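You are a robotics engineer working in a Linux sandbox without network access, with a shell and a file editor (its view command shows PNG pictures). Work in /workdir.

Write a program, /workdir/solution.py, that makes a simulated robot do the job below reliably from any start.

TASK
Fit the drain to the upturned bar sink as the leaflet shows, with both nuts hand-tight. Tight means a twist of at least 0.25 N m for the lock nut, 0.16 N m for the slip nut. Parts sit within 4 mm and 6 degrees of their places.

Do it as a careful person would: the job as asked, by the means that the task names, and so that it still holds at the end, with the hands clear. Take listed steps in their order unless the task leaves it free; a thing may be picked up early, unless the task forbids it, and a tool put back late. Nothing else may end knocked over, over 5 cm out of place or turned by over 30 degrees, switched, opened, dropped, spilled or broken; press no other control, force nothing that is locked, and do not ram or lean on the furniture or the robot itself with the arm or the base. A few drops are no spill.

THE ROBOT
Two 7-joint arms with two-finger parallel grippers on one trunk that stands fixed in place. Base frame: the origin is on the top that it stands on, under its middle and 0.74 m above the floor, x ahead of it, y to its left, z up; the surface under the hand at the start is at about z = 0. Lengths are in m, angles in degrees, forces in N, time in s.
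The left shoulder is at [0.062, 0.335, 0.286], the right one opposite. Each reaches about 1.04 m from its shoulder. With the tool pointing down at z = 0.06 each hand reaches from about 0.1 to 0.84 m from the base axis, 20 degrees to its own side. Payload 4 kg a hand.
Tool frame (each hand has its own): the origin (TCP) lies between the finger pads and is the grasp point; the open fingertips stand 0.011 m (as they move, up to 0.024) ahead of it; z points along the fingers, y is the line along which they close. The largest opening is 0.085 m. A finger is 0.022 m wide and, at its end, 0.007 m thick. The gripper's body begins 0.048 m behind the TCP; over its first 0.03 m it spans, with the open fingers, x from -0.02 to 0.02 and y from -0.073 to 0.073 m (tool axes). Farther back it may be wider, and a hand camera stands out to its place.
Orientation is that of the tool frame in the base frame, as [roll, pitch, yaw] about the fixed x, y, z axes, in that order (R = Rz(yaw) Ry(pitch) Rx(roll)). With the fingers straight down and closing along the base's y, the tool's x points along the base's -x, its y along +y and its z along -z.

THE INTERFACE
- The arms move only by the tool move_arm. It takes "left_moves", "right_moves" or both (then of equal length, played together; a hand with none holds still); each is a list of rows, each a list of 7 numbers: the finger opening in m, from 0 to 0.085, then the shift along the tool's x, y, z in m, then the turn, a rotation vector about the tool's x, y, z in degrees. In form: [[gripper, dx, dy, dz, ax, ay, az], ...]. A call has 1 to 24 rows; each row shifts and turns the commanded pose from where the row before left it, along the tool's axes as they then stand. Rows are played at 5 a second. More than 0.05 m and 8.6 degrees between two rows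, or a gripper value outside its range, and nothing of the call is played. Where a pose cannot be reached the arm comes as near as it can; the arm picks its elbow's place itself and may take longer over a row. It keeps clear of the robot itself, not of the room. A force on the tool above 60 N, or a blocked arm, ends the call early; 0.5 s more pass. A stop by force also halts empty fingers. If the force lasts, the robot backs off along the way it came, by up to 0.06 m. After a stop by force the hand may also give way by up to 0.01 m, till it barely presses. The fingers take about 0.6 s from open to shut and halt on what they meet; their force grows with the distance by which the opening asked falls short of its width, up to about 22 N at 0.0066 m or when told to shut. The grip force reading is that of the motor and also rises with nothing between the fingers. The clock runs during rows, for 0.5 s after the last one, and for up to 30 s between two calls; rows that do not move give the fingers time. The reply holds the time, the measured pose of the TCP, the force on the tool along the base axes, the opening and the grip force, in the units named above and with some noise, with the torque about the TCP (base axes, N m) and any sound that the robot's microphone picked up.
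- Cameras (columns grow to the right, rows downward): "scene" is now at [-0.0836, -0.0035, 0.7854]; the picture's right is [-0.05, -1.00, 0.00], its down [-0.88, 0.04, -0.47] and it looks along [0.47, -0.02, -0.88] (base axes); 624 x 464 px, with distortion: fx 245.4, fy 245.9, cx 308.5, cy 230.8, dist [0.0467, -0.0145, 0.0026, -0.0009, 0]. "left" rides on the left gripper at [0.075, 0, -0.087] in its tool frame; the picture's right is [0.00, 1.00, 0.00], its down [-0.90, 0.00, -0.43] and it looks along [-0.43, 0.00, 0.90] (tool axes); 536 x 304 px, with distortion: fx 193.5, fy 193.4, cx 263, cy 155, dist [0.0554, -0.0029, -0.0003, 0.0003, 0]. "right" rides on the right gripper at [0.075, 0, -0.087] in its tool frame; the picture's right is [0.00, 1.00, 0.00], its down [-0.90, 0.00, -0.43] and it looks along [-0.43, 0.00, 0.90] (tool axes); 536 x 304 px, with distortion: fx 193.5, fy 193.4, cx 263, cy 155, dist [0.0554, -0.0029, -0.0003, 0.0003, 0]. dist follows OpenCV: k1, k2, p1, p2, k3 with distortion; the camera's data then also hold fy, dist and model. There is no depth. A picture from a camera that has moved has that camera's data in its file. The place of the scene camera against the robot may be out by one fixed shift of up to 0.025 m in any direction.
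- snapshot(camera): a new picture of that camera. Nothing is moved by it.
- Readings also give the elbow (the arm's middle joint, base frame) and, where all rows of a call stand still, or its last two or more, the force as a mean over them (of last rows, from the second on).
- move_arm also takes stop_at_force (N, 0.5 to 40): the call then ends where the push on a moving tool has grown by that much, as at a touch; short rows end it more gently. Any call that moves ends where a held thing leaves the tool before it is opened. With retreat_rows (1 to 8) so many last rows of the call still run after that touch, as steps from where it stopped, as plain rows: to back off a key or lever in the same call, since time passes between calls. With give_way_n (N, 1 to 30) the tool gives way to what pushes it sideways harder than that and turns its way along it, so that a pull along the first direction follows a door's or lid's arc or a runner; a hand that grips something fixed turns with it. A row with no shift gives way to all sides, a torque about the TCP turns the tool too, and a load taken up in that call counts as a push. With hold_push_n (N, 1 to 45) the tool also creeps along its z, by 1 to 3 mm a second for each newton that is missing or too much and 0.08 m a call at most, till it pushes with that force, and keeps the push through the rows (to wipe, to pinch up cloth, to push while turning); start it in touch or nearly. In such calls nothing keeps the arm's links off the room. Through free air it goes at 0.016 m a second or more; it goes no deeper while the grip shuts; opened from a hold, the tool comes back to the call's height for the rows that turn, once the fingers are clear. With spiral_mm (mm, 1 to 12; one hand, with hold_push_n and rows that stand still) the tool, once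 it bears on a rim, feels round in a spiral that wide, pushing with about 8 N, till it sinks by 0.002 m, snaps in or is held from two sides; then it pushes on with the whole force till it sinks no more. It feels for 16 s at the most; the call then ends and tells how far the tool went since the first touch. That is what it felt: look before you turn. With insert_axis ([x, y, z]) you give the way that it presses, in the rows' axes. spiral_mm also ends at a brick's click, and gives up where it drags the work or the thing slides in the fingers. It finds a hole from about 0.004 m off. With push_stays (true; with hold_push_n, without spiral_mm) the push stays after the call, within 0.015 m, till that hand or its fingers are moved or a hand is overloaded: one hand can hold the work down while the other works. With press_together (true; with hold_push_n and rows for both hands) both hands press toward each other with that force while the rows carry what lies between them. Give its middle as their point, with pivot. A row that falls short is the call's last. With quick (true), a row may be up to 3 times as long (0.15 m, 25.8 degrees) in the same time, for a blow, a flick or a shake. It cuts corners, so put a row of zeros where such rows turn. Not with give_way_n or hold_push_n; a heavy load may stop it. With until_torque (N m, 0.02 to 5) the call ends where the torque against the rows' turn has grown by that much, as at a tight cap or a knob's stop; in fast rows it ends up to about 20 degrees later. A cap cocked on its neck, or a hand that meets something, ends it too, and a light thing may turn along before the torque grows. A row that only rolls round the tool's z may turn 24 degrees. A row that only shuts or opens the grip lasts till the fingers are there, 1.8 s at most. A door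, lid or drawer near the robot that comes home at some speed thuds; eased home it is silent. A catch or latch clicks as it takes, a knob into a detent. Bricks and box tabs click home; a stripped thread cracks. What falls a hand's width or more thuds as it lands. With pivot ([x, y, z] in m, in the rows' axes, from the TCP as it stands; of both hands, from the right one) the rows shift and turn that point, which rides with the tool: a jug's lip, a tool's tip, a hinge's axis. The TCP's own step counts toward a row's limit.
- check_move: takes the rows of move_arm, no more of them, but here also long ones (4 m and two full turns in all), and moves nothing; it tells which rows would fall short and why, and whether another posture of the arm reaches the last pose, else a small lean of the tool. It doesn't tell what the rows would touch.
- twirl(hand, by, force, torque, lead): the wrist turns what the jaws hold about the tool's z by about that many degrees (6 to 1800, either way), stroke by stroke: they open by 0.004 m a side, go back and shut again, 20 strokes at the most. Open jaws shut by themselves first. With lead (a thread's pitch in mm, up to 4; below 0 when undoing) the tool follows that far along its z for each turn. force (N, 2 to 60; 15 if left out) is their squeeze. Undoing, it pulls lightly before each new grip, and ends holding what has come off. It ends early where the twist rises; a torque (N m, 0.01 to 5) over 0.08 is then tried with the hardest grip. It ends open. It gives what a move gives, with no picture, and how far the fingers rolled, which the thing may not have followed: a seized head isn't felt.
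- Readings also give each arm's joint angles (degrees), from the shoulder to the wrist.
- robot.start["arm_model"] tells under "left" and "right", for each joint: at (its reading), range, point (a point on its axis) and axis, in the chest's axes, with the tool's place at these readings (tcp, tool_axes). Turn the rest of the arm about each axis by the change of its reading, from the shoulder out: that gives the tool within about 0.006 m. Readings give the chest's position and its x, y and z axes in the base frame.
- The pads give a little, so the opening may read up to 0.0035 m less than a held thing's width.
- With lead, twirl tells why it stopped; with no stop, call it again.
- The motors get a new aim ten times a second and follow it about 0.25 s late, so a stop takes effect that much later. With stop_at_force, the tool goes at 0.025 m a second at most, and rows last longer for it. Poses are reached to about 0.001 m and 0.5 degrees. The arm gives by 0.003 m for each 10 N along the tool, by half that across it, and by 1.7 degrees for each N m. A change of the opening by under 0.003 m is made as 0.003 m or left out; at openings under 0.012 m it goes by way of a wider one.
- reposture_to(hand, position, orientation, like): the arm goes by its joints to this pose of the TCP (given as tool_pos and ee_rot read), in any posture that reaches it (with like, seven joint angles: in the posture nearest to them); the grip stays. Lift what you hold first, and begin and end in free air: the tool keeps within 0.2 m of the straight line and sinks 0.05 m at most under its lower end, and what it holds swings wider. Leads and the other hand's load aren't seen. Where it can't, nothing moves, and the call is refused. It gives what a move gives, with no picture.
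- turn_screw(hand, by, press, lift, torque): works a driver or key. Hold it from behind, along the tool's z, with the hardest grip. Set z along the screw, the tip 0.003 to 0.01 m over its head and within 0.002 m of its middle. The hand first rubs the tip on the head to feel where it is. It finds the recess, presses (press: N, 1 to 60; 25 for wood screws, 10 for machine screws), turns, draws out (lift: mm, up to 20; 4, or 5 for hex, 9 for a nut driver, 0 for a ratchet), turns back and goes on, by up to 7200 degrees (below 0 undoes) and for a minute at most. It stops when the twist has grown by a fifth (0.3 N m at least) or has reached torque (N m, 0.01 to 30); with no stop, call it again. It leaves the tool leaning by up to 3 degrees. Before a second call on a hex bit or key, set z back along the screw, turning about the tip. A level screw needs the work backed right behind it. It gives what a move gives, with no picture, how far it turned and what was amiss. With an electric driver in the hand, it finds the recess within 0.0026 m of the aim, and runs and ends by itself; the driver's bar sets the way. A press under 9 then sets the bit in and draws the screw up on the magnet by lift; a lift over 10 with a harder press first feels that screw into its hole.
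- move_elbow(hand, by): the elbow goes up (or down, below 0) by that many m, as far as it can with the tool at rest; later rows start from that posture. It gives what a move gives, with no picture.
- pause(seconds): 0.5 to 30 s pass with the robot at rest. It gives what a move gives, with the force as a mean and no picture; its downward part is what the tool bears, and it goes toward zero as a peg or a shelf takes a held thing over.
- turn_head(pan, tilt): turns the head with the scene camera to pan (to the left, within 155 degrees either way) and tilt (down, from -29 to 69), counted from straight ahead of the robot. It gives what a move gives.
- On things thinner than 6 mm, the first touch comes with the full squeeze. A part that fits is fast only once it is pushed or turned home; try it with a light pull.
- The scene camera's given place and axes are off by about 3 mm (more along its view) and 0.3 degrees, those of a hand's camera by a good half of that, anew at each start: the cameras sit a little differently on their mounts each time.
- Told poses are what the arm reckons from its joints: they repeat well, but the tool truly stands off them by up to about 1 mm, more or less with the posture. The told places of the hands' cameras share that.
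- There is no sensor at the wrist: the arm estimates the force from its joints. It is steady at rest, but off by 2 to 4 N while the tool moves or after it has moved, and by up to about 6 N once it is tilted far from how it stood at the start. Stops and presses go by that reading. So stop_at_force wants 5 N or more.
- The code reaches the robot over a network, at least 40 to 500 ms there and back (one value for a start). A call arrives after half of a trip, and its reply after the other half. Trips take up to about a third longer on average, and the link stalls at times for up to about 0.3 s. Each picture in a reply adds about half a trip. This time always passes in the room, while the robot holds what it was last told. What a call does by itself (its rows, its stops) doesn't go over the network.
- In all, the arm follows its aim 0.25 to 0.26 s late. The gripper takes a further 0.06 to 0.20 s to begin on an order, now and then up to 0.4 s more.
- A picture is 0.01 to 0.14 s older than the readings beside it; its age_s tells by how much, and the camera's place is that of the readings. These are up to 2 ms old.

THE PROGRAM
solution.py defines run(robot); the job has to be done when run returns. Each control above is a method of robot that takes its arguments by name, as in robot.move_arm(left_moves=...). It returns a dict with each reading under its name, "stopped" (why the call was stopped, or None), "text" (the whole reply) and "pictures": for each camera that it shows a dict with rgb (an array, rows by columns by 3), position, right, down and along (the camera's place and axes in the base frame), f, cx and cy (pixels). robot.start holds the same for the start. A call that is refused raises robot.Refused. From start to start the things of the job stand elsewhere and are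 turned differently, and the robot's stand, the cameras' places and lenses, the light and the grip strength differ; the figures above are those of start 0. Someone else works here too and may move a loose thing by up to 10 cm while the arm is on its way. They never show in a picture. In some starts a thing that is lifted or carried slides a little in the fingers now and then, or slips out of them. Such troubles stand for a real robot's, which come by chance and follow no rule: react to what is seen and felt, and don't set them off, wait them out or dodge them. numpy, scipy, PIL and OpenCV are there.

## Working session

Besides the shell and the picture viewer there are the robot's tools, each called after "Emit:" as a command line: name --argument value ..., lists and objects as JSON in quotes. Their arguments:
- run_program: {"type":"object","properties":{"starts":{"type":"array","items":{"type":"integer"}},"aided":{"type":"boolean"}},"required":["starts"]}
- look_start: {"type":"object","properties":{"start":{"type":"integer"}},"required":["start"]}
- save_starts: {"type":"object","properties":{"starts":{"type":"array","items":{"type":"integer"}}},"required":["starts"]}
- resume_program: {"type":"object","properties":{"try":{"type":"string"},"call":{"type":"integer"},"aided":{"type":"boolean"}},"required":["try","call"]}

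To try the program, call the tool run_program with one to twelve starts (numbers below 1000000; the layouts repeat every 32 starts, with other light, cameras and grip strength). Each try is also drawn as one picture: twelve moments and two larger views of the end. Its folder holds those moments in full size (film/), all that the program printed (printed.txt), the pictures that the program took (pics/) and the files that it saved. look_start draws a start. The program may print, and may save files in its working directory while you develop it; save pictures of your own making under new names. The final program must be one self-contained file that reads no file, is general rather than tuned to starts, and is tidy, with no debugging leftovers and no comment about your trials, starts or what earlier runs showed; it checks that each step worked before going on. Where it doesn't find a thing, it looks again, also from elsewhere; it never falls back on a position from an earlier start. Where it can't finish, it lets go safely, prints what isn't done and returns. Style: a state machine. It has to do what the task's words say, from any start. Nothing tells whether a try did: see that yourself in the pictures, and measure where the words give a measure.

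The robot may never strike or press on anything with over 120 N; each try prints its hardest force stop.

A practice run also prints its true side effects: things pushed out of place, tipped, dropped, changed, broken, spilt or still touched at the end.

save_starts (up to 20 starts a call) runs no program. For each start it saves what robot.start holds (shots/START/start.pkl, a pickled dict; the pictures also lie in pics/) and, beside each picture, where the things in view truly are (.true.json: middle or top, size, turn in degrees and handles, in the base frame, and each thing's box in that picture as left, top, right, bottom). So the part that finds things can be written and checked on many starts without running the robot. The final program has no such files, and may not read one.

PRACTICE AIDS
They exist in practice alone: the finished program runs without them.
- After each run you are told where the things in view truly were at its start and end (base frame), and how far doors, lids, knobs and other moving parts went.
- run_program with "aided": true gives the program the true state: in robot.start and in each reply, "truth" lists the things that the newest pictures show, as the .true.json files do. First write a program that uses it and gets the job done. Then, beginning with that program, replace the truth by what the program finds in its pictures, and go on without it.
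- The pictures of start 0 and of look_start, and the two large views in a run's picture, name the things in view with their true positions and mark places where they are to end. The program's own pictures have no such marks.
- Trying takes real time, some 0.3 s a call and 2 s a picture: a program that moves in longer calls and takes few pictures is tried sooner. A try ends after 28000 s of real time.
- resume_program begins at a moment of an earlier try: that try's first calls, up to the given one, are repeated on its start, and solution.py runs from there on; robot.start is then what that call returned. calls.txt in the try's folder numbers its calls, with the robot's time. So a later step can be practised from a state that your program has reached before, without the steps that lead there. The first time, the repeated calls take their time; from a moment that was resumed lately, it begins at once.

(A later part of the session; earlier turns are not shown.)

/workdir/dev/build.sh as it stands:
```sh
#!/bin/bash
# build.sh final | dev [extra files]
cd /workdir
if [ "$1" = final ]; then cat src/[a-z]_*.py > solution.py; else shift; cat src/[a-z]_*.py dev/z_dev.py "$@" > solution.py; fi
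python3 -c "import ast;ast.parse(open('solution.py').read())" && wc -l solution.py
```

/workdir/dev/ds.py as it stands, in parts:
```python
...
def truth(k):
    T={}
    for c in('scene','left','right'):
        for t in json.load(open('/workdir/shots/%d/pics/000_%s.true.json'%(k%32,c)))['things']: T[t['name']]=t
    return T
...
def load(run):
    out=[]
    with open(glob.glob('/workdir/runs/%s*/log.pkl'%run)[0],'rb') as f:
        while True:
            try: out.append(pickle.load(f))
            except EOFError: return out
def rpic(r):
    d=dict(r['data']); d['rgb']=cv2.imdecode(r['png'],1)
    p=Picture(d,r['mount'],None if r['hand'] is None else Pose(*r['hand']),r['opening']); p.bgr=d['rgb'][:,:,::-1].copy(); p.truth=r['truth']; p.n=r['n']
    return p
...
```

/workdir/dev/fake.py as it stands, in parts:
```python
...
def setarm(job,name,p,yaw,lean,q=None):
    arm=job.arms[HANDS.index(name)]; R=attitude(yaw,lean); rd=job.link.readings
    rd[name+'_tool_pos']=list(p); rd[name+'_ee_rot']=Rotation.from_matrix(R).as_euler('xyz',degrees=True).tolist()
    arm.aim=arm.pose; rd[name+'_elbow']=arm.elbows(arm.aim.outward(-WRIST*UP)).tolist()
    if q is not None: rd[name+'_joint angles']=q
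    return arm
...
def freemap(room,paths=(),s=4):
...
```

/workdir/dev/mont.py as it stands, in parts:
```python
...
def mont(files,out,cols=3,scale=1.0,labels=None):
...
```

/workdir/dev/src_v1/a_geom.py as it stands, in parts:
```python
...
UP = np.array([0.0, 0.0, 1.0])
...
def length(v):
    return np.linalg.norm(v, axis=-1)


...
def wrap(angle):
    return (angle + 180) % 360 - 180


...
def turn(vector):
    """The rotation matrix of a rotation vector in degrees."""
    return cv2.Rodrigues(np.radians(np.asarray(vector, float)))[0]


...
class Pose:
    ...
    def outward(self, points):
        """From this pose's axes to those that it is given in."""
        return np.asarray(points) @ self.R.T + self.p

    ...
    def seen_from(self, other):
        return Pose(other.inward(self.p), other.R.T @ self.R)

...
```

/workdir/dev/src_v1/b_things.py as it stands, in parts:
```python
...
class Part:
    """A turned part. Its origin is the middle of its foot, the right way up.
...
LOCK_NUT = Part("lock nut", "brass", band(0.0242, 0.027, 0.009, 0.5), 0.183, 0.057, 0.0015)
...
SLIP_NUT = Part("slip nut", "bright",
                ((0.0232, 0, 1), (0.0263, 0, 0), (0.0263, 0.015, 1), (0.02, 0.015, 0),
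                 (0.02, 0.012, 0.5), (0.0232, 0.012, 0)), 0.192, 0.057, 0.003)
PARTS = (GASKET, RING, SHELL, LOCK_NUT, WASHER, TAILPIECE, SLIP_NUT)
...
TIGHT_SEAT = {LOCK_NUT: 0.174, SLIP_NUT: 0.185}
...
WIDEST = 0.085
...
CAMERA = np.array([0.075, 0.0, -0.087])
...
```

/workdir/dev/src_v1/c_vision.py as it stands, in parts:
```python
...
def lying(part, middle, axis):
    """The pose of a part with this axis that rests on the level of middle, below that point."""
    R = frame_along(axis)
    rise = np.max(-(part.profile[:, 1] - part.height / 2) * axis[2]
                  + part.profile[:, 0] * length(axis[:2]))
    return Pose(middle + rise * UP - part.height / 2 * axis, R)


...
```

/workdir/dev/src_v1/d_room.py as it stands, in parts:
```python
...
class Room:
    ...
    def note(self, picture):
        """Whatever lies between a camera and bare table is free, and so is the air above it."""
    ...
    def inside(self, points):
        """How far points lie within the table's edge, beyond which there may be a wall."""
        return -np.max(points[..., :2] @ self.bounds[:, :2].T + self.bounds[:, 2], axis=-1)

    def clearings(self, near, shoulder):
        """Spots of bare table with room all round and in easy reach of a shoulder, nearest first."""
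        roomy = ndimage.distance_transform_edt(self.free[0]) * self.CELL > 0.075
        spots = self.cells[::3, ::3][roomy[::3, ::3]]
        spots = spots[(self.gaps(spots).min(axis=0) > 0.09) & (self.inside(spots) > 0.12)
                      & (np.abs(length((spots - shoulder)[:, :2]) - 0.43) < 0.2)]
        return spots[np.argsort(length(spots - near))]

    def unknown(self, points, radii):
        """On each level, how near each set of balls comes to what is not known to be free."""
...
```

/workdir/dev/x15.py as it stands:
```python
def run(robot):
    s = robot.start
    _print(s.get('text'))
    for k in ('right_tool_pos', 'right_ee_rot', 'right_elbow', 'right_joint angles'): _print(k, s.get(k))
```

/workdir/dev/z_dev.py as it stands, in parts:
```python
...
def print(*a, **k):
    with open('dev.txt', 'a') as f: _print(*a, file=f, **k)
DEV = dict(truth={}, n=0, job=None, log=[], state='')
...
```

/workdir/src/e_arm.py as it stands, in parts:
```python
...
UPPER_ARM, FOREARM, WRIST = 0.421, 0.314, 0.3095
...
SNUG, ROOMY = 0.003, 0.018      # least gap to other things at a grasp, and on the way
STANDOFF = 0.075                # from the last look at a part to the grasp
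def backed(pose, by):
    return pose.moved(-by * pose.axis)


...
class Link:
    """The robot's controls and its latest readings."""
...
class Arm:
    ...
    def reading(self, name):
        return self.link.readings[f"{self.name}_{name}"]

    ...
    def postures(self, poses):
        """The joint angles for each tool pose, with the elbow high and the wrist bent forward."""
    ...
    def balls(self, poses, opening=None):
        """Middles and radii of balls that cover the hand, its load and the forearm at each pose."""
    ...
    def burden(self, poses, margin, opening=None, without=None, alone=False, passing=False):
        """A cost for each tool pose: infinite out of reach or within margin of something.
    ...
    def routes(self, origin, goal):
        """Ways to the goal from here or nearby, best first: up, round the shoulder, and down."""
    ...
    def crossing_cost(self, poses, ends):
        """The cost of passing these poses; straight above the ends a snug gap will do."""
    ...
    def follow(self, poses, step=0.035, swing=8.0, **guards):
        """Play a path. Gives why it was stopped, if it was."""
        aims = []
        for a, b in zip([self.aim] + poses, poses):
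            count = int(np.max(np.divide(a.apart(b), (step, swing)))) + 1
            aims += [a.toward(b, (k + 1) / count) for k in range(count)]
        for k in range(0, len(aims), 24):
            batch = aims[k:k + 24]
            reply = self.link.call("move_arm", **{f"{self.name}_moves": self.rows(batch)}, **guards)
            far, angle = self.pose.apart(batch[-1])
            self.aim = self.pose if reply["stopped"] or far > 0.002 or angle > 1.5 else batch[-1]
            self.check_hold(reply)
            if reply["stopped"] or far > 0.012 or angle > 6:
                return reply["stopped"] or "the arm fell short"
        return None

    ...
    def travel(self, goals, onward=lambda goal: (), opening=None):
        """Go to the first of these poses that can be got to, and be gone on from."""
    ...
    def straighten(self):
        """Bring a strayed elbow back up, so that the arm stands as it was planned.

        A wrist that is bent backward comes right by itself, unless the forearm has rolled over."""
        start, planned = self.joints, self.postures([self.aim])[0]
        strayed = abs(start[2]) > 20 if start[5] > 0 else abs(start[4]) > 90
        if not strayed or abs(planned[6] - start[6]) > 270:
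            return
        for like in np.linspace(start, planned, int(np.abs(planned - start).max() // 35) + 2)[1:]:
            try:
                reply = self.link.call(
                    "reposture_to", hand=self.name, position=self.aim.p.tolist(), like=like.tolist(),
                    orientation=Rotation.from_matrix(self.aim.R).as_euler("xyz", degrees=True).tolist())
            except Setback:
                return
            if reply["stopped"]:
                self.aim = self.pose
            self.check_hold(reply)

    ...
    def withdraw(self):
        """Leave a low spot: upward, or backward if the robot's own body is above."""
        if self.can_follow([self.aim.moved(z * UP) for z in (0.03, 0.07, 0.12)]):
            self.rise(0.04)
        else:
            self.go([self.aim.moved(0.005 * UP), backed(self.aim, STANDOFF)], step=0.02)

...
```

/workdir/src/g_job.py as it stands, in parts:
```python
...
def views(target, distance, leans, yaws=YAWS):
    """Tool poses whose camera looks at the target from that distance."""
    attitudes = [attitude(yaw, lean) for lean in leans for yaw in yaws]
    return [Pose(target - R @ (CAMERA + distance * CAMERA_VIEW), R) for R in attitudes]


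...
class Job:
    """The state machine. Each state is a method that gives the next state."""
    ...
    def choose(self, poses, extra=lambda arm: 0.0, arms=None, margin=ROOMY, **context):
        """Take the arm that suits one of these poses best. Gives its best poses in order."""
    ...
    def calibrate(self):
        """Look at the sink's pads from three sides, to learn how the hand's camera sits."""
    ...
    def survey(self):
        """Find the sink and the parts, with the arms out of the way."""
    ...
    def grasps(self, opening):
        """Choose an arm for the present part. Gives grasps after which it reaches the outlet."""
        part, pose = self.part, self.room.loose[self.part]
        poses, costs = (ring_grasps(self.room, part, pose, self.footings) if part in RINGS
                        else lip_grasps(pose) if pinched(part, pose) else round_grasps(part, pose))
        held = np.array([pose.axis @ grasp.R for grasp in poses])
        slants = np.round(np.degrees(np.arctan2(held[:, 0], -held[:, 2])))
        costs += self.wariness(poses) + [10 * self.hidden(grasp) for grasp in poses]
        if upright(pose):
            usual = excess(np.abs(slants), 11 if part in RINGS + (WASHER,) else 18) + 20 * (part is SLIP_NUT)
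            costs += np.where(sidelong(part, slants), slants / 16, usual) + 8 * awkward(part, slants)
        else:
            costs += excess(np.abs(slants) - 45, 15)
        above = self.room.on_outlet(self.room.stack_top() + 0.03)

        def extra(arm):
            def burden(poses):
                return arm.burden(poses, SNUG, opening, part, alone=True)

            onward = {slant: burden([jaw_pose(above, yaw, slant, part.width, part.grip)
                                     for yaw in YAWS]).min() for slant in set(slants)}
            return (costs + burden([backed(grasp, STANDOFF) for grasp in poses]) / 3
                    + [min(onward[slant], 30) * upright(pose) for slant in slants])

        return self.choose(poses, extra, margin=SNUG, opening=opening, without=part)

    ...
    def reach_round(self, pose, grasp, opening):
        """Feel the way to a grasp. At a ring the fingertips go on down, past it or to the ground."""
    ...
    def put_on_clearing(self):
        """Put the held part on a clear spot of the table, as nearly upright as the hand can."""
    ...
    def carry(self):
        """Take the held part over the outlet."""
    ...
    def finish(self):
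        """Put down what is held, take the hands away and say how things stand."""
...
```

```bash
cd /workdir/dev; sed -i 's/+ 20 \* (part is SLIP_NUT)/+ 25 * (part is SLIP_NUT)/' ../src/g_job.py; cat > x19.py <<'E'
STAT = []
_c3 = Link.call
def statcall(self, control, **a):
    r = _c3(self, control, **a); job = DEV['job']
    if control in ('move_arm', 'reposture_to') and job:
        for arm in job.arms:
            if arm.name + '_moves' in a or a.get('hand') == arm.name:
                q = arm.joints; STAT.append([*q, arm.reading('elbow')[2]])
                if control == 'reposture_to' or q[5] < 12 or abs(q[2]) > 30:
                    print('      q', control[:4], arm.name, np.round(arm.pose.p, 2), q.round().astype(int).tolist(), 'plan', arm.postures([arm.pose])[0].round().astype(int).tolist(), 'ez %.2f' % STAT[-1][-1])
    return r
Link.call = statcall
def dev_main(job):
    rng = np.random.default_rng(int(abs(job.link.readings['right_tool_pos'][0]) * 1e4)); room = job.room
    job.survey()
    for arm in job.arms:
        job.choose(views(room.sink.p, 0.3, (0, 12)), arms=[arm]); job.calibrate()
    real = dict(room.loose)
    for k, p in enumerate(list(real)): room.loose[Part('x%d' % k, p.tint, p.profile, 0)] = room.loose.pop(p)
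    room.fitted = {p: TIGHT_SEAT.get(p, p.seat) for p in PARTS[:-1]}; job.tight = {LOCK_NUT}
    for i in range(CYCLES):
        part = SLIP_NUT; down = i % 3 != 2; job.attempts = []; STAT.clear()
        spots = np.vstack([room.clearings(room.sink.p, a.shoulder) for a in job.arms]); spots = spots[length(spots - room.sink.p) < 0.55]
        place = spots[rng.integers(len(spots))] + 0.012 * UP
        pose = room.loose[part] = lying(part, place, -UP if down else UP)
        print('== cycle', i, np.round(place, 2), down)
        try:
            poses = [p for more in (0, .07, .2) for p in views(place, 0.29 + more, (25, 10, 0))]
            goals = job.choose(poses, lambda arm: [120 * (length(p.outward(CAMERA) - place) - 0.29) for p in poses], opening=WIDEST); job.arm.travel(goals, opening=WIDEST)
            goals = [backed(g, STANDOFF) for g in job.grasps(0.079)]; arm = job.arm
            goal = arm.travel(goals, lambda goal: [backed(goal, -STANDOFF)], opening=WIDEST)
            job.reach_round(pose, backed(goal, -STANDOFF), 0.057)
            arm.held, arm.load, arm.gripped = pose.seen_from(arm.aim), part, 0.0; del room.loose[part]
            arm.withdraw()
            if down: job.put_on_clearing()
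            else: job.carry(); arm.load = None
            res = 'ok'
        except Setback as e:
            res = str(e)[:70]; job.arm.load = None; job.arm.aim = job.arm.pose
        room.loose.pop(part, None); S = np.array(STAT or [[0] * 8])
        print('RES', i, int(down), 'q3 %d q5 %d q6 %d q7 %d ez %.2f n %d' % (np.abs(S[:, 2]).max(), np.abs(S[:, 4]).max(), S[:, 5].min(), np.abs(S[:, 6]).max(), S[:, 7].min(), len(S)), res)
    job.finish()
CYCLES = 12
E
cd ..; dev/build.sh dev dev/x19.py
```

```text
2291 solution.py
```

Emit:
run_program --starts '[12,7,5]'

```text
start 12: the program ran to its end; ended at 766 s after 398 calls; force stops 0; side effects: none; picture: runs/098_start12/film.png
truly, at the start (base frame, m): rubber gasket middle [0.197, 0.367, 0.02], turned -71.0 degrees; friction ring middle [0.242, 0.239, 0.019], turned -71.0 degrees; lock shell middle [0.321, -0.311, 0.021], turned 180.0 degrees; tailpiece washer middle [0.277, -0.428, 0.006], turned -65.0 degrees; flanged tailpiece middle [0.409, -0.435, 0.038], turned -175.0 degrees; lock nut middle [0.195, -0.313, 0.005], turned -111.0 degrees; slip nut middle [0.267, -0.544, 0.008], turned 149.0 degrees; bar sink middle [0.36, -0.03, 0.097], turned -90.0 degrees; sink clip carton middle [0.68, -0.51, 0.04], turned -97.0 degrees
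truly, at the end (base frame, m): rubber gasket middle [0.197, 0.367, 0.02], turned -71.0 degrees; friction ring middle [0.242, 0.239, 0.019], turned -71.0 degrees; lock shell middle [0.321, -0.311, 0.021], turned 180.0 degrees; tailpiece washer middle [0.277, -0.428, 0.006], turned -65.0 degrees; flanged tailpiece middle [0.409, -0.435, 0.038], turned -175.0 degrees; lock nut middle [0.195, -0.313, 0.005], turned -111.0 degrees; slip nut middle [0.267, -0.544, 0.008], turned 149.0 degrees; seal rest middle [0.22, 0.303, 0.009], turned -71.0 degrees; drain leaflet middle [0.606, 0.364, 0.133], turned -74.0 degrees
RES 0 1 q3 43 q5 79 q6 43 q7 127 ez 0.37 n 31 ok
RES 1 1 q3 13 q5 3 q6 87 q7 3 ez 0.69 n 3 the left hand has no way to where it is needed
RES 2 0 q3 44 q5 44 q6 30 q7 77 ez 0.46 n 22 ok
RES 3 1 q3 43 q5 60 q6 39 q7 131 ez 0.41 n 31 ok
RES 4 1 q3 29 q5 88 q6 34 q7 138 ez 0.44 n 26 ok
RES 5 0 q3 35 q5 46 q6 35 q7 106 ez 0.47 n 17 ok
RES 6 1 q3 36 q5 75 q6 36 q7 121 ez 0.45 n 21 ok
RES 7 1 q3 38 q5 65 q6 30 q7 141 ez 0.48 n 29 ok
RES 8 0 q3 75 q5 43 q6 31 q7 102 ez 0.44 n 27 ok
RES 9 1 q3 23 q5 28 q6 35 q7 118 ez 0.50 n 22 ok
RES 10 1 q3 42 q5 63 q6 50 q7 119 ez 0.38 n 33 ok
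RES 11 0 q3 35 q5 42 q6 30 q7 72 ez 0.41 n 29 ok
Not done: the slip nut is not fitted.

start 7: the program ran to its end; ended at 807 s after 426 calls; force stops 0; side effects: none; picture: runs/098_start7/film.png
truly, at the start (base frame, m): rubber gasket middle [0.611, -0.431, 0.02], turned 137.0 degrees; friction ring middle [0.511, -0.339, 0.019], turned 137.0 degrees; lock shell middle [0.302, 0.1, 0.021], turned 107.0 degrees; tailpiece washer middle [-0.087, 0.061, 0.006], turned -74.0 degrees; flanged tailpiece middle [0.078, -0.126, 0.038], turned 55.0 degrees; lock nut middle [0.003, 0.108, 0.005], turned -31.0 degrees; slip nut middle [0.131, -0.016, 0.008], turned 176.0 degrees; bar sink middle [0.29, -0.233, 0.097], turned 135.0 degrees
truly, at the end (base frame, m): rubber gasket middle [0.611, -0.431, 0.02], turned 137.0 degrees; friction ring middle [0.511, -0.339, 0.019], turned 137.0 degrees; lock shell middle [0.302, 0.1, 0.021], turned 107.0 degrees; tailpiece washer middle [-0.087, 0.061, 0.006], turned -74.0 degrees; flanged tailpiece middle [0.078, -0.126, 0.038], turned 55.0 degrees; lock nut middle [0.003, 0.108, 0.005], turned -31.0 degrees; slip nut middle [0.131, -0.016, 0.008], turned 176.0 degrees; drain leaflet middle [0.477, -0.627, 0.133], turned 127.0 degrees
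RES 0 1 q3 33 q5 43 q6 57 q7 135 ez 0.39 n 23 ok
RES 1 1 q3 33 q5 96 q6 23 q7 133 ez 0.38 n 21 ok
RES 2 0 q3 40 q5 73 q6 26 q7 130 ez 0.55 n 38 ok
RES 3 1 q3 33 q5 82 q6 38 q7 140 ez 0.40 n 31 ok
RES 4 1 q3 43 q5 48 q6 52 q7 145 ez 0.36 n 21 ok
RES 5 0 q3 33 q5 33 q6 35 q7 77 ez 0.40 n 23 ok
RES 6 1 q3 23 q5 54 q6 34 q7 148 ez 0.46 n 22 ok
RES 7 1 q3 34 q5 91 q6 35 q7 142 ez 0.50 n 26 ok
RES 8 0 q3 35 q5 47 q6 48 q7 132 ez 0.53 n 28 ok
RES 9 1 q3 36 q5 40 q6 44 q7 149 ez 0.41 n 24 ok
RES 10 1 q3 41 q5 43 q6 57 q7 139 ez 0.40 n 20 ok
RES 11 0 q3 39 q5 43 q6 38 q7 125 ez 0.53 n 25 ok
Not done: the slip nut is not fitted.

start 5: the program ran to its end; ended at 624 s after 310 calls; force stops 0; side effects: none; picture: runs/098_start5/film.png
truly, at the start (base frame, m): rubber gasket middle [0.148, 0.147, 0.02], turned -73.0 degrees; friction ring middle [0.189, 0.017, 0.019], turned -73.0 degrees; lock shell middle [0.396, -0.507, 0.021], turned -4.0 degrees; tailpiece washer middle [0.284, -0.437, 0.006], turned -130.0 degrees; flanged tailpiece middle [0.499, -0.572, 0.038], turned -150.0 degrees; lock nut middle [0.353, -0.626, 0.005], turned -29.0 degrees; slip nut middle [0.163, -0.617, 0.008], turned 100.0 degrees; drain leaflet middle [0.561, 0.157, 0.133], turned -94.0 degrees; bar sink middle [0.36, -0.23, 0.097], turned -90.0 degrees
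truly, at the end (base frame, m): rubber gasket middle [0.148, 0.147, 0.02], turned -73.0 degrees; friction ring middle [0.189, 0.017, 0.019], turned -73.0 degrees; lock shell middle [0.396, -0.507, 0.021], turned -4.0 degrees; tailpiece washer middle [0.284, -0.437, 0.006], turned -130.0 degrees; flanged tailpiece middle [0.499, -0.572, 0.038], turned -150.0 degrees; lock nut middle [0.353, -0.626, 0.005], turned -29.0 degrees; slip nut middle [0.163, -0.617, 0.008], turned 100.0 degrees
RES 0 1 q3 41 q5 65 q6 28 q7 141 ez 0.42 n 23 ok
RES 1 1 q3 35 q5 72 q6 43 q7 136 ez 0.40 n 29 ok
RES 2 0 q3 20 q5 55 q6 36 q7 122 ez 0.52 n 20 ok
RES 3 1 q3 31 q5 67 q6 37 q7 144 ez 0.43 n 21 ok
RES 4 1 q3 37 q5 40 q6 51 q7 149 ez 0.38 n 23 ok
RES 5 0 q3 42 q5 47 q6 47 q7 125 ez 0.50 n 17 ok
RES 6 1 q3 42 q5 54 q6 35 q7 125 ez 0.46 n 10 the right arm was stopped: stopped in row 10
RES 7 1 q3 21 q5 44 q6 38 q7 113 ez 0.55 n 8 the right arm was stopped: the arm fell short
RES 8 0 q3 21 q5 12 q6 61 q7 2 ez 0.54 n 1 the right arm was stopped: stopped in row 6 (ri
RES 9 1 q3 40 q5 57 q6 34 q7 141 ez 0.40 n 24 ok
RES 10 1 q3 39 q5 82 q6 36 q7 144 ez 0.42 n 28 ok
RES 11 0 q3 36 q5 45 q6 54 q7 125 ez 0.51 n 15 ok
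Not done: the slip nut is not fitted.
```

```bash
cd /workdir; sed -n '/== cycle 5/,/== cycle 10/p' runs/098_start5/dev.txt | cut -c1-330; echo; sed -n '/== cycle 1 /,/== cycle 2/p' runs/098_start12/dev.txt | cut -c1-250;  sed -n '/== cycle 8 /,/== cycle 9/p' runs/098_start12/dev.txt | cut -c1-250; grep -c NEAR runs/098*/dev.txt
```

```text
== cycle 5 [ 0.66 -0.32  0.01] False
      q move right [ 0.52 -0.09  0.37] [52, 43, 43, 40, -7, 112, 70] plan [38, 41, 0, 39, 19, 113, 55] ez 0.59
      q repo right [ 0.52 -0.09  0.37] [45, 41, 21, 40, 6, 112, 63] plan [38, 41, 0, 39, 19, 114, 56] ez 0.60
      q repo right [ 0.52 -0.09  0.37] [38, 41, 1, 39, 18, 114, 56] plan [38, 41, 0, 39, 19, 114, 56] ez 0.60
    187 right travel [ 0.642 -0.345  0.191] yaw 45 lean 25 q [-16, 34, -5, 88, -24, 47, 72]
      q repo right [ 0.65 -0.38  0.09] [-24, 55, 1, 74, -45, 67, 124] plan [-24, 55, 0, 74, -44, 66, 123] ez 0.53
    191 right travel [ 0.648 -0.378  0.095] yaw 75 lean 40 q [-24, 55, 1, 74, -45, 67, 124]
    193 right feel_toward False left [0.3, -0.0, -0.2] F [0.7, 1.7, 0.1]
== carry [slip nut] call 196 t=400
    200 right travel [ 0.355 -0.237  0.321] yaw 60 lean 40 q [-22, -9, 1, 126, -44, 65, 103]
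RES 5 0 q3 42 q5 47 q6 47 q7 125 ez 0.50 n 17 ok
== cycle 6 [0.29 0.24 0.01] True
    205 right travel [0.267 0.217 0.191] yaw 45 lean 25 q [70, 30, -8, 94, 29, 37, -52]
      q move right [0.33 0.32 0.28] [47, 37, -31, 76, 20, 37, -3] plan [64, 33, 0, 76, -12, 36, 20] ez 0.62
      q repo right [0.33 0.32 0.28] [63, 33, -2, 77, -11, 36, 19] plan [64, 33, 0, 77, -12, 36, 20] ez 0.64
      q move right [0.35 0.26 0.36] [28, 56, -42, 42, -22, 85, 87] plan [41, 51, 0, 43, -56, 95, 98] ez 0.53
      q repo right [0.35 0.26 0.36] [34, 53, -22, 42, -39, 90, 93] plan [41, 51, 0, 43, -56, 95, 98] ez 0.54
      q repo right [0.35 0.25 0.36] [40, 51, -2, 44, -54, 94, 98] plan [41, 51, 0, 43, -56, 95, 98] ez 0.55
     >> 212 move_arm ['the right forearm leant on something, up to 147 N', 'stops so far: 1', 'stopped in row 10 (right hand): the arm was blocked (forearm on something outside); the commanded pose is now ']
RES 6 1 q3 42 q5 54 q6 35 q7 125 ez 0.46 n 10 the right arm was stopped: stopped in row 10 (right hand): the arm was
== cycle 7 [ 0.62 -0.4   0.01] True
     >> 214 move_arm ['the right forearm leant on something, up to 5 N', 'stops so far: 1']
     >> 215 move_arm ['stops so far: 1']
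     >> 216 move_arm ['stops so far: 1']
     >> 217 reposture_to ['stops so far: 1']
      q repo right [ 0.42 -0.34  0.37] [0, 6, 2, 89, 0, 85, 77] plan [-2, 6, 0, 89, 0, 85, 77] ez 0.70
     >> 218 move_arm ['stops so far: 1']
     >> 219 move_arm ['stops so far: 1']
     >> 220 move_arm ['stops so far: 1']
    220 right travel [ 0.638 -0.352  0.187] yaw 75 lean 0 q [-1, 42, 2, 68, -1, 70, 78]
     >> 222 move_arm ['stops so far: 1']
RES 7 1 q3 21 q5 44 q6 38 q7 113 ez 0.55 n 8 the right arm was stopped: the arm fell short
== cycle 8 [0.4  0.28 0.01] False
     >> 224 move_arm ['stops so far: 2', 'stopped in row 6 (right hand): the arm was blocked (hand on something outside); the commanded pose is now the ']
RES 8 0 q3 21 q5 12 q6 61 q7 2 ez 0.54 n 1 the right arm was stopped: stopped in row 6 (right hand): the arm was 
== cycle 9 [ 0.59 -0.21  0.01] True
     >> 226 move_arm ['stops so far: 2']
     >> 227 reposture_to ['stops so far: 2']
      q repo right [ 0.68 -0.24  0.36] [9, 44, 1, 30, 0, 99, -8] plan [8, 44, 0, 30, 1, 99, -9] ez 0.59
     >> 228 move_arm ['stops so far: 2']
     >> 229 move_arm ['stops so far: 2']
     >> 230 move_arm ['stops so far: 2']
    230 right travel [ 0.606 -0.212  0.193] yaw 0 lean 10 q [13, 33, 0, 84, 3, 54, -15]
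     >> 232 move_arm ['stops so far: 2']
     >> 233 reposture_to ['stops so far: 2']
      q repo right [ 0.74 -0.22  0.14] [0, 46, 0, 77, -32, 39, 64] plan [0, 46, 0, 77, -32, 39, 63] ez 0.58
     >> 234 move_arm ['stops so far: 2']
     >> 235 reposture_to ['stops so far: 2']
      q repo right [ 0.61 -0.29  0.07] [-21, 73, -3, 54, -44, 95, 137] plan [-19, 73, 0, 54, -46, 96, 138] ez 0.41
     >> 236 move_arm ['stops so far: 2']
    236 right travel [ 0.608 -0.288  0.071] yaw 105 lean 60 q [-21, 73, -3, 54, -43, 95, 137]
     >> 237 move_arm ['stops so far: 2']
     >> 238 move_arm ['stops so far: 2']
    238 right feel_toward False left [0.1, -0.3, 0.6] F [0.6, 0.8, -2.1]
     >> 239 move_arm ['stops so far: 2']
     >> 241 move_arm ['stops so far: 2']
     >> 243 move_arm ['stops so far: 2']
     >> 244 move_arm ['stops so far: 2']
      q move right [ 0.6  -0.49  0.21] [3, 45, 40, 64, -26, 82, 33] plan [-16, 41, 0, 63, 1, 78, 15] ez 0.58
     >> 245 reposture_to ['stops so far: 2']
      q repo right [ 0.6  -0.49  0.21] [-6, 42, 20, 64, -12, 79, 24] plan [-16, 42, 0, 63, 1, 79, 15] ez 0.60
     >> 246 reposture_to ['stops so far: 2']
      q repo right [ 0.6  -0.49  0.21] [-16, 42, 0, 63, 1, 79, 16] plan [-16, 42, 0, 63, 1, 79, 15] ez 0.60
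     >> 247 move_arm ['stops so far: 2']
     >> 248 move_arm ['stops so far: 2']
     >> 249 move_arm ['stops so far: 2']
    249 right travel [ 0.588 -0.231  0.084] yaw -90 lean -57 q [-17, 59, 0, 83, -57, 74, -37]
     >> 250 move_arm ['stops so far: 2']
    250 right feel_toward False left [0.2, 0.0, 0.4] F [1.6, 1.5, -0.2] foot 0.0341
     >> 251 move_arm ['stops so far: 2']
     >> 252 move_arm ['stops so far: 2']
RES 9 1 q3 40 q5 57 q6 34 q7 141 ez 0.40 n 24 ok
== cycle 10 [0.4  0.28 0.01] True

== cycle 1 [0.4  0.2  0.01] True
    86 right travel [ 0.35 -0.62  0.38] yaw -45 lean 0 q [-55, 14, -13, 78, 3, 89, -3]
RES 1 1 q3 13 q5 3 q6 87 q7 3 ez 0.69 n 3 the left hand has no way to where it is needed
== cycle 2 [ 0.62 -0.25  0.01] False
== cycle 8 [ 0.62 -0.1   0.01] False
    264 right travel [ 0.65  -0.143  0.187] yaw -60 lean 0 q [24, 48, 16, 56, -12, 78, -71]
      q repo right [ 0.26 -0.62  0.37] [-52, 5, 4, 90, 0, 86, -4] plan [-55, 5, 0, 90, 0, 86, -5] ez 0.70
    270 right travel [ 0.225 -0.616  0.38 ] yaw -60 lean 0 q [-54, 2, 6, 91, 0, 87, 1]
      q move left [0.28 0.04 0.38] [26, 9, -38, 86, 12, 88, -94] plan [58, 6, 0, 87, 7, 87, -89] ez 0.70
      q repo left [0.28 0.04 0.38] [41, 7, -20, 86, 9, 87, -91] plan [58, 6, 0, 87, 7, 87, -89] ez 0.70
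      q repo left [0.28 0.04 0.38] [56, 6, -2, 87, 7, 87, -89] plan [58, 6, 0, 87, 7, 87, -89] ez 0.70
    278 left travel [ 0.577 -0.128  0.095] yaw 30 lean 40 q [63, 63, 12, 54, 33, 65, -102]
    280 left feel_toward False left [-0.1, -0.2, 0.2] F [-0.1, 0.2, 2.7]
== carry [slip nut] call 283 t=529
      q move left [ 0.36 -0.02  0.35] [-36, 8, -76, 111, -26, 37, 54] plan [33, 1, 0, 112, -40, 42, 66] ez 0.70
      q repo left [ 0.36 -0.02  0.35] [-16, 3, -51, 111, -36, 41, 63] plan [33, 1, 0, 112, -40, 42, 66] ez 0.71
      q repo left [ 0.36 -0.02  0.35] [8, 2, -25, 112, -39, 42, 65] plan [33, 1, 0, 112, -40, 42, 66] ez 0.71
      q repo left [ 0.36 -0.02  0.35] [33, 1, 0, 112, -40, 42, 66] plan [33, 1, 0, 112, -40, 42, 66] ez 0.71
    292 left travel [ 0.359 -0.023  0.321] yaw -75 lean 40 q [32, 2, -1, 116, -43, 38, 71]
RES 8 0 q3 75 q5 43 q6 31 q7 102 ez 0.44 n 27 ok
== cycle 9 [ 0.06 -0.14  0.01] True
runs/098_start12/dev.txt:0
runs/098_start5/dev.txt:0
runs/098_start7/dev.txt:0
```

```bash
cd /workdir/dev; cat > x20.py <<'E'
from plan2 import *
L=load('098_start5'); job=Job(FR()); room=job.room; room.sink=Pose(*L[-1]['sink']); 
st=pickle.load(open('/workdir/shots/5/start.pkl','rb')); room.pan=st['head pan, tilt'][0]
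T0=truth(5)
for k,t in T0.items(): print(k,t['centre'],t['size'],t['yaw'])
for p in PARTS:
    t=T0.get(p.name) or T0.get('flanged '+p.name)
    if t: room.loose[Part('x',p.tint,p.profile,0)]=Pose(np.array([*t['centre'][:2],t['centre'][2]-p.height/2]),np.eye(3))
for r in L: room.note(rpic(r))
room.fitted = {p: TIGHT_SEAT.get(p, p.seat) for p in PARTS[:-1]}; job.tight = {LOCK_NUT}
paths=[]
for place in ([0.29,0.24,0.012],[0.62,-0.4,0.012]):
    setarm(job,'left',[0.1,0.65,0.38],90,0,[0]*7); job.arm=setarm(job,'right',[0.267,0.217,0.191],45,25,[70, 30, -8, 94, 29, 37, -52])
    room.loose[SLIP_NUT]=lying(SLIP_NUT,np.array(place),-UP)
    G=job.grasps(0.079); arm=job.arm
    for g in G[:5]:
        pts,r=arm.balls([g],0.079)
        print(arm.name,np.round(g.p,3),round(wrap(g.yaw)),round(g.lean),'wrist',np.round(g.outward(-WRIST*UP),3),arm.postures([g])[0].round(),'cost %.1f'%arm.burden([g],SNUG,0.079,SLIP_NUT,True)[0],room.unknown(pts,r)[:,0].round(3),'edge %.3f'%np.min(room.inside(pts)-r))
    paths.append((arm.balls([G[0]],0.079)[0][0],(0,0,255)))
t=T0['drain leaflet']; paths.append((np.array([[a*t['size'][0]/2,b*t['size'][1]/2,0] for a in np.linspace(-1,1,9) for b in (-1,1)])@turn(t['yaw']*UP).T+t['centre'],(0,200,0)))
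ims=freemap(room,paths,s=3)+[cv2.resize(cv2.imread('/workdir/runs/098_start5/pics/000_scene.png'),(480,384))]
mont(ims,'dev/m.png',3,1,['%d'%k for k in range(6)])
E
python3 x20.py
```

```text
rubber gasket [0.148, 0.147, 0.02] [0.108, 0.108, 0.003] -73.0
friction ring [0.189, 0.017, 0.019] [0.108, 0.108, 0.002] -73.0
lock shell [0.396, -0.507, 0.021] [0.107, 0.107, 0.042] -4.0
tailpiece washer [0.284, -0.437, 0.006] [0.044, 0.044, 0.012] -130.0
flanged tailpiece [0.499, -0.572, 0.038] [0.044, 0.044, 0.076] -150.0
lock nut [0.353, -0.626, 0.005] [0.058, 0.058, 0.009] -29.0
slip nut [0.163, -0.617, 0.008] [0.058, 0.058, 0.015] 100.0
drain leaflet [0.561, 0.157, 0.133] [0.42, 0.193, 0.265] -94.0
bar sink [0.36, -0.23, 0.097] [0.3, 0.3, 0.193] -90.0
right [0.28  0.237 0.035] 15 50 wrist [0.051 0.176 0.234] [  91.   58.    0.   94.   79.   49. -142.] cost 3.7 [0.053 0.038 0.098 0.075 1.   ] edge 0.091
right [0.299 0.231 0.033] 135 60 wrist [0.489 0.041 0.188] [ 41.  68.   0.  78. -69.  68. 142.] cost 9.8 [0.05  0.043 0.    1.    0.   ] edge 0.162
right [0.295 0.231 0.035] 120 50 wrist [0.413 0.026 0.234] [ 45.  58.   0.  95. -81.  49. 143.] cost 5.2 [0.05  0.053 0.067 0.012 1.   ] edge 0.168
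right [0.301 0.234 0.033] 150 60 wrist [0.533 0.1   0.188] [ 42.  75.   0.  57. -56.  82. 134.] cost 10.0 [0.06  0.011 0.    1.    0.   ] edge 0.129
right [0.296 0.229 0.033] 120 60 wrist [ 0.43  -0.003  0.188] [ 41.  63.   0.  95. -88.  58. 154.] cost 11.3 [0.05  0.045 0.    1.    0.026] edge 0.170
right [ 0.617 -0.412  0.033] 75 60 wrist [ 0.547 -0.671  0.188] [-35.  70.   0.  71. -56.  79. 142.] cost 3.7 [0.073 0.035 0.053 1.    0.146] edge 0.148
right [ 0.623 -0.388  0.033] -105 60 wrist [ 0.693 -0.129  0.188] [  18.   78.    0.   49.   47.   94. -137.] cost 3.0 [0.088 0.165 0.083 1.    0.065] edge 0.071
right [ 0.62  -0.387  0.033] -90 60 wrist [ 0.62  -0.119  0.188] [  21.   70.    0.   70.   56.   79. -142.] cost 3.7 [0.076 0.157 0.034 1.    0.05 ] edge 0.129
right [ 0.617 -0.388  0.033] -75 60 wrist [ 0.547 -0.129  0.188] [  22.   65.    0.   87.   69.   67. -150.] cost 6.4 [0.064 0.155 0.025 1.    0.062] edge 0.144
right [ 0.62  -0.413  0.033] 90 60 wrist [ 0.62  -0.681  0.188] [-32.  77.   0.  50. -47.  94. 137.] cost 6.0 [0.08  0.043 0.    1.    0.102] edge 0.100
```

View /workdir/dev/m.png

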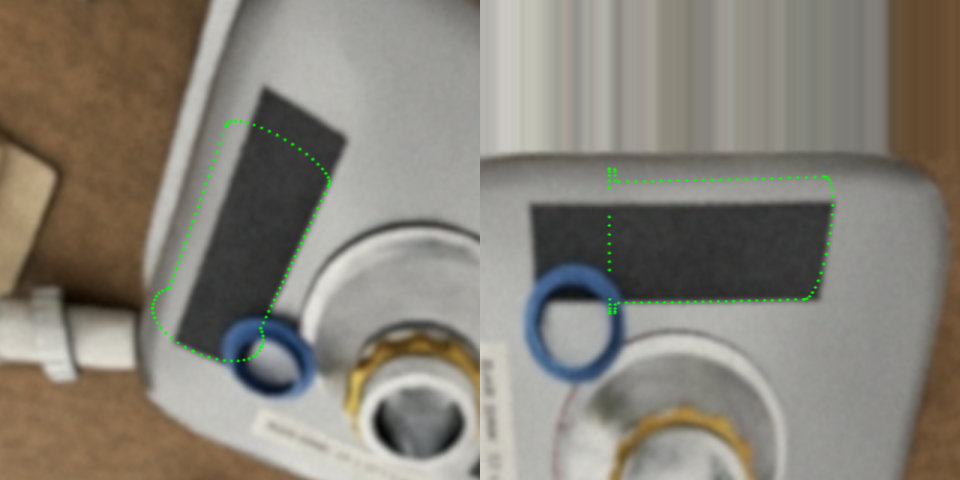

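```bash
cd /workdir/dev; cat mont.py; ls -la m.png ../m.png dev/m.png 2>&1; sed -i "s#'dev/m.png'#'/workdir/dev/m.png'#" x20.py; python3 x20.py > /dev/null; ls -la m.png
```

```text
import sys,cv2,numpy as np
def mont(files,out,cols=3,scale=1.0,labels=None):
    ims=[cv2.imread(f) if isinstance(f,str) else f for f in files]
    ims=[cv2.resize(i,None,fx=scale,fy=scale,interpolation=cv2.INTER_CUBIC if scale>1 else cv2.INTER_AREA) for i in ims]
    h=max(i.shape[0] for i in ims);w=max(i.shape[1] for i in ims)
    rows=(len(ims)+cols-1)//cols
    M=np.zeros((rows*h,cols*w,3),np.uint8)
    for k,i in enumerate(ims):
        r,c=divmod(k,cols);M[r*h:r*h+i.shape[0],c*w:c*w+i.shape[1]]=i
        lab=labels[k] if labels else (files[k][-28:] if isinstance(files[k],str) else str(k))
        cv2.putText(M,lab,(c*w+3,r*h+12),0,0.4,(0,255,255),1)
    cv2.imwrite(out,M)
if __name__=='__main__':
    mont(sys.argv[4:],sys.argv[1],int(sys.argv[2]),float(sys.argv[3]))
ls: cannot access '../m.png': No such file or directory
ls: cannot access 'dev/m.png': No such file or directory
-rw-r--r-- 1 agent agent 483132 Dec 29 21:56 m.png
-rw-r--r-- 1 agent agent 363092 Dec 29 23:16 m.png
```

View /workdir/dev/m.png

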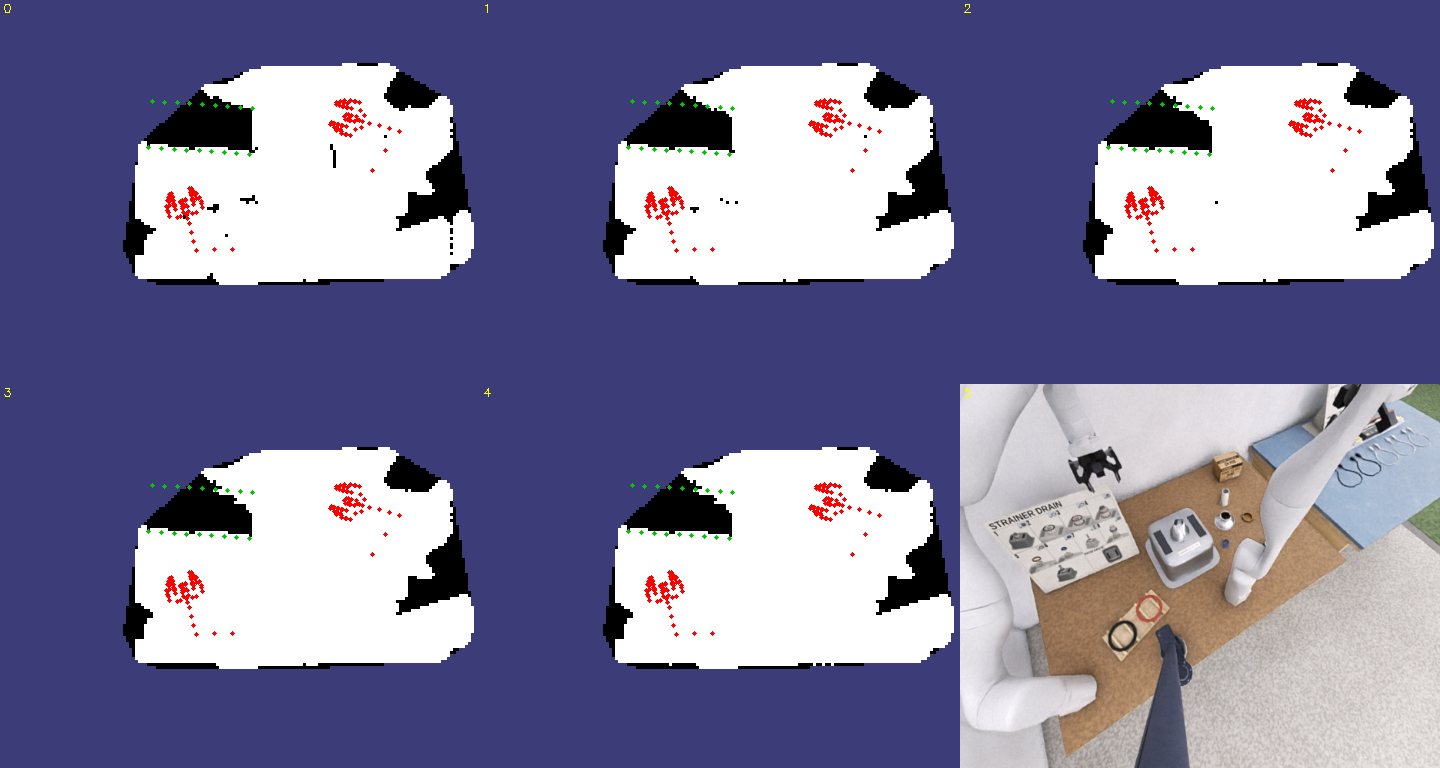

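```bash
cd /workdir; sed -n 218,226p runs/098_start5/calls.txt; dev/build.sh dev dev/x15.py
```

```text
218 450.5 s move_arm
219 452.1 s move_arm
220 453.2 s move_arm
221 453.7 s check_move
222 456.9 s move_arm
223 457.5 s check_move
224 459.4 s move_arm
225 459.9 s check_move
226 462.8 s move_arm
2252 solution.py
```

Emit:
resume_program --try "098_start5" --call 222

```text
start 5: the program ran to its end; ended at 457 s after 0 calls; force stops 0; side effects: none; picture: runs/099_start5/film.png
truly, at the start (base frame, m): rubber gasket middle [0.148, 0.147, 0.02], turned -73.0 degrees; friction ring middle [0.189, 0.017, 0.019], turned -73.0 degrees; lock shell middle [0.396, -0.507, 0.021], turned -4.0 degrees; tailpiece washer middle [0.284, -0.437, 0.006], turned -130.0 degrees; flanged tailpiece middle [0.499, -0.572, 0.038], turned -150.0 degrees; lock nut middle [0.353, -0.626, 0.005], turned -29.0 degrees; slip nut middle [0.163, -0.617, 0.008], turned 100.0 degrees; drain leaflet middle [0.561, 0.157, 0.133], turned -94.0 degrees; bar sink middle [0.36, -0.23, 0.097], turned -90.0 degrees
truly, at the end (base frame, m): rubber gasket middle [0.148, 0.147, 0.02], turned -73.0 degrees; friction ring middle [0.189, 0.017, 0.019], turned -73.0 degrees; lock shell middle [0.396, -0.507, 0.021], turned -4.0 degrees; tailpiece washer middle [0.284, -0.437, 0.006], turned -130.0 degrees; slip nut middle [0.163, -0.617, 0.008], turned 100.0 degrees; bar sink middle [0.36, -0.23, 0.097], turned -90.0 degrees
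clock: 456.9
left_tool_pos: [0.2073, 0.4153, 0.3796]
left_ee_rot: [179.8, 0.0, 30.0]
left_wrist_force: [0.0, 0.2, -1.2]
left_moment: [-0.06, 0.01, 0.0]
left_opening: 0.0853
left_grasp_force: 0.0
left_joint angles: [-3.1, -21.7, 15.4, 109.0, 5.5, 92.0, -12.4]
left_elbow: [-0.094, 0.327, 0.6769]
right_tool_pos: [0.7902, -0.224, 0.1424]
right_ee_rot: [-179.8, -26.7, -0.2]
right_wrist_force: [-42.2, 2.5, -1.1]
right_moment: [-0.64, -4.85, 0.12]
right_opening: 0.0853
right_grasp_force: 0.1
right_joint angles: [19.8, 50.2, 20.5, 67.7, -18.2, 38.3, 1.5]
right_elbow: [0.367, -0.2251, 0.5531]
right joints allow a turn about the tool's z of: [190.0, -210.0]
chest position: [-0.0001, -0.0, 0.2858]
chest axes: [[1.0, 0.0, 0.0003], [0.0, 1.0, 0.0], [-0.0003, 0.0, 1.0]]
head pan, tilt: [-30.8, 64.0]
stops so far: 1
right_tool_pos [0.7902, -0.224, 0.1424]
right_ee_rot [-179.8, -26.7, -0.2]
right_elbow [0.367, -0.2251, 0.5531]
right_joint angles [19.8, 50.2, 20.5, 67.7, -18.2, 38.3, 1.5]
```

```bash
cd /workdir/dev; cat > x21.py <<'E'
exec(open('x20.py').read().split('paths=[]')[0].replace("for k,t in T0.items(): print","for k,t in {}.items(): print"))
print(np.round(room.bounds,2).tolist())
setarm(job,'left',[0.207,0.415,0.38],30,0,[0]*7); job.arm=setarm(job,'right',[0.638,-0.352,0.187],75,0,[-1, 42, 2, 68, -1, 70, 78])
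room.loose[SLIP_NUT]=lying(SLIP_NUT,np.array([0.62,-0.4,0.012]),-UP)
G=[backed(g,STANDOFF) for g in job.grasps(0.079)]; arm=job.arm
for g in G[:4]:
    print(np.round(g.p,3),round(wrap(g.yaw)),round(g.lean),arm.postures([g])[0].round())
    for route in arm.routes(arm.aim,g)[:6]:
        pts,r=arm.balls(route); Q=np.abs(arm.postures(route))
        print('   n',len(route),'top %.2f'%max(p.p[2] for p in route),'cost %.1f'%arm.crossing_cost(route[:-1],(arm.aim,g)),'edge %.3f'%np.min(room.inside(pts)-r),'q5 %d q6 %d..%d q7 %d'%(Q[:,4].max(),Q[:,5].min(),Q[:,5].max(),Q[:,6].max()))
E
python3 x21.py; sed -n '/== cycle 7/,/== cycle 8/p' ../runs/098_start5/dev.txt | grep -c check
```

```text
[[0.15, 0.99, -0.48], [-1.0, -0.0, -0.09], [-1.0, -0.05, -0.11], [-0.0, -1.0, -0.98], [0.18, -0.98, -0.99], [-0.38, 0.92, -0.42], [1.0, -0.0, -0.83], [1.0, 0.04, -0.81], [0.76, 0.65, -0.65], [0.95, 0.32, -0.74], [-0.32, -0.95, -0.91], [-0.71, -0.71, -0.66], [-0.89, -0.45, -0.43], [-0.83, -0.55, -0.52], [0.89, -0.45, -1.02], [0.86, -0.51, -1.03], [0.45, -0.89, -1.08], [0.71, -0.71, -1.1], [-0.95, 0.32, -0.19], [-0.82, 0.57, -0.29]]
[ 0.6   -0.475  0.071] 75 60 [-41.  68.   0.  65. -51.  86. 139.]
   n 11 top 0.18 cost 0.0 edge 0.094 q5 51 q6 69..90 q7 138
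   n 13 top 0.24 cost 0.0 edge 0.094 q5 51 q6 74..90 q7 138
   n 14 top 0.30 cost 0.0 edge 0.094 q5 51 q6 76..90 q7 138
   n 8 top 0.17 cost 0.9 edge 0.094 q5 51 q6 66..86 q7 138
   n 16 top 0.37 cost 0.3 edge 0.094 q5 54 q6 73..107 q7 138
   n 10 top 0.24 cost 0.9 edge 0.094 q5 51 q6 70..86 q7 138
[ 0.64  -0.325  0.071] -105 60 [  22.   80.    0.   34.   46.  106. -131.]
   n 14 top 0.18 cost 260.1 edge -0.071 q5 51 q6 41..105 q7 131
   n 16 top 0.24 cost 260.1 edge -0.071 q5 51 q6 43..105 q7 131
   n 17 top 0.18 cost 260.3 edge -0.071 q5 51 q6 45..108 q7 131
   n 17 top 0.30 cost 260.3 edge -0.071 q5 51 q6 47..105 q7 131
   n 19 top 0.24 cost 260.4 edge -0.071 q5 51 q6 49..108 q7 131
   n 20 top 0.30 cost 260.9 edge -0.071 q5 50 q6 53..108 q7 131
[ 0.62  -0.322  0.071] -90 60 [  26.   69.    0.   64.   51.   87. -139.]
   n 39 top 0.37 cost 0.9 edge 0.108 q5 54 q6 76..108 q7 138
   n 47 top 0.37 cost 0.8 edge 0.087 q5 54 q6 76..108 q7 138
   n 35 top 0.37 cost 1.4 edge 0.108 q5 54 q6 76..108 q7 138
   n 21 top 0.37 cost 100.7 edge -0.035 q5 54 q6 54..108 q7 138
   n 23 top 0.37 cost 100.9 edge -0.035 q5 54 q6 57..108 q7 138
   n 13 top 0.18 cost 101.9 edge -0.035 q5 59 q6 33..86 q7 138
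[ 0.6   -0.325  0.071] -75 60 [  29.   61.    0.   86.   62.   72. -146.]
   n 35 top 0.37 cost 0.4 edge 0.108 q5 61 q6 72..103 q7 146
   n 38 top 0.37 cost 0.4 edge 0.108 q5 61 q6 72..103 q7 146
   n 44 top 0.37 cost 0.4 edge 0.087 q5 61 q6 72..103 q7 146
   n 21 top 0.37 cost 13.9 edge 0.009 q5 61 q6 46..92 q7 146
   n 23 top 0.37 cost 13.9 edge 0.009 q5 61 q6 50..92 q7 146
   n 24 top 0.37 cost 13.9 edge 0.009 q5 61 q6 53..92 q7 146
0
```

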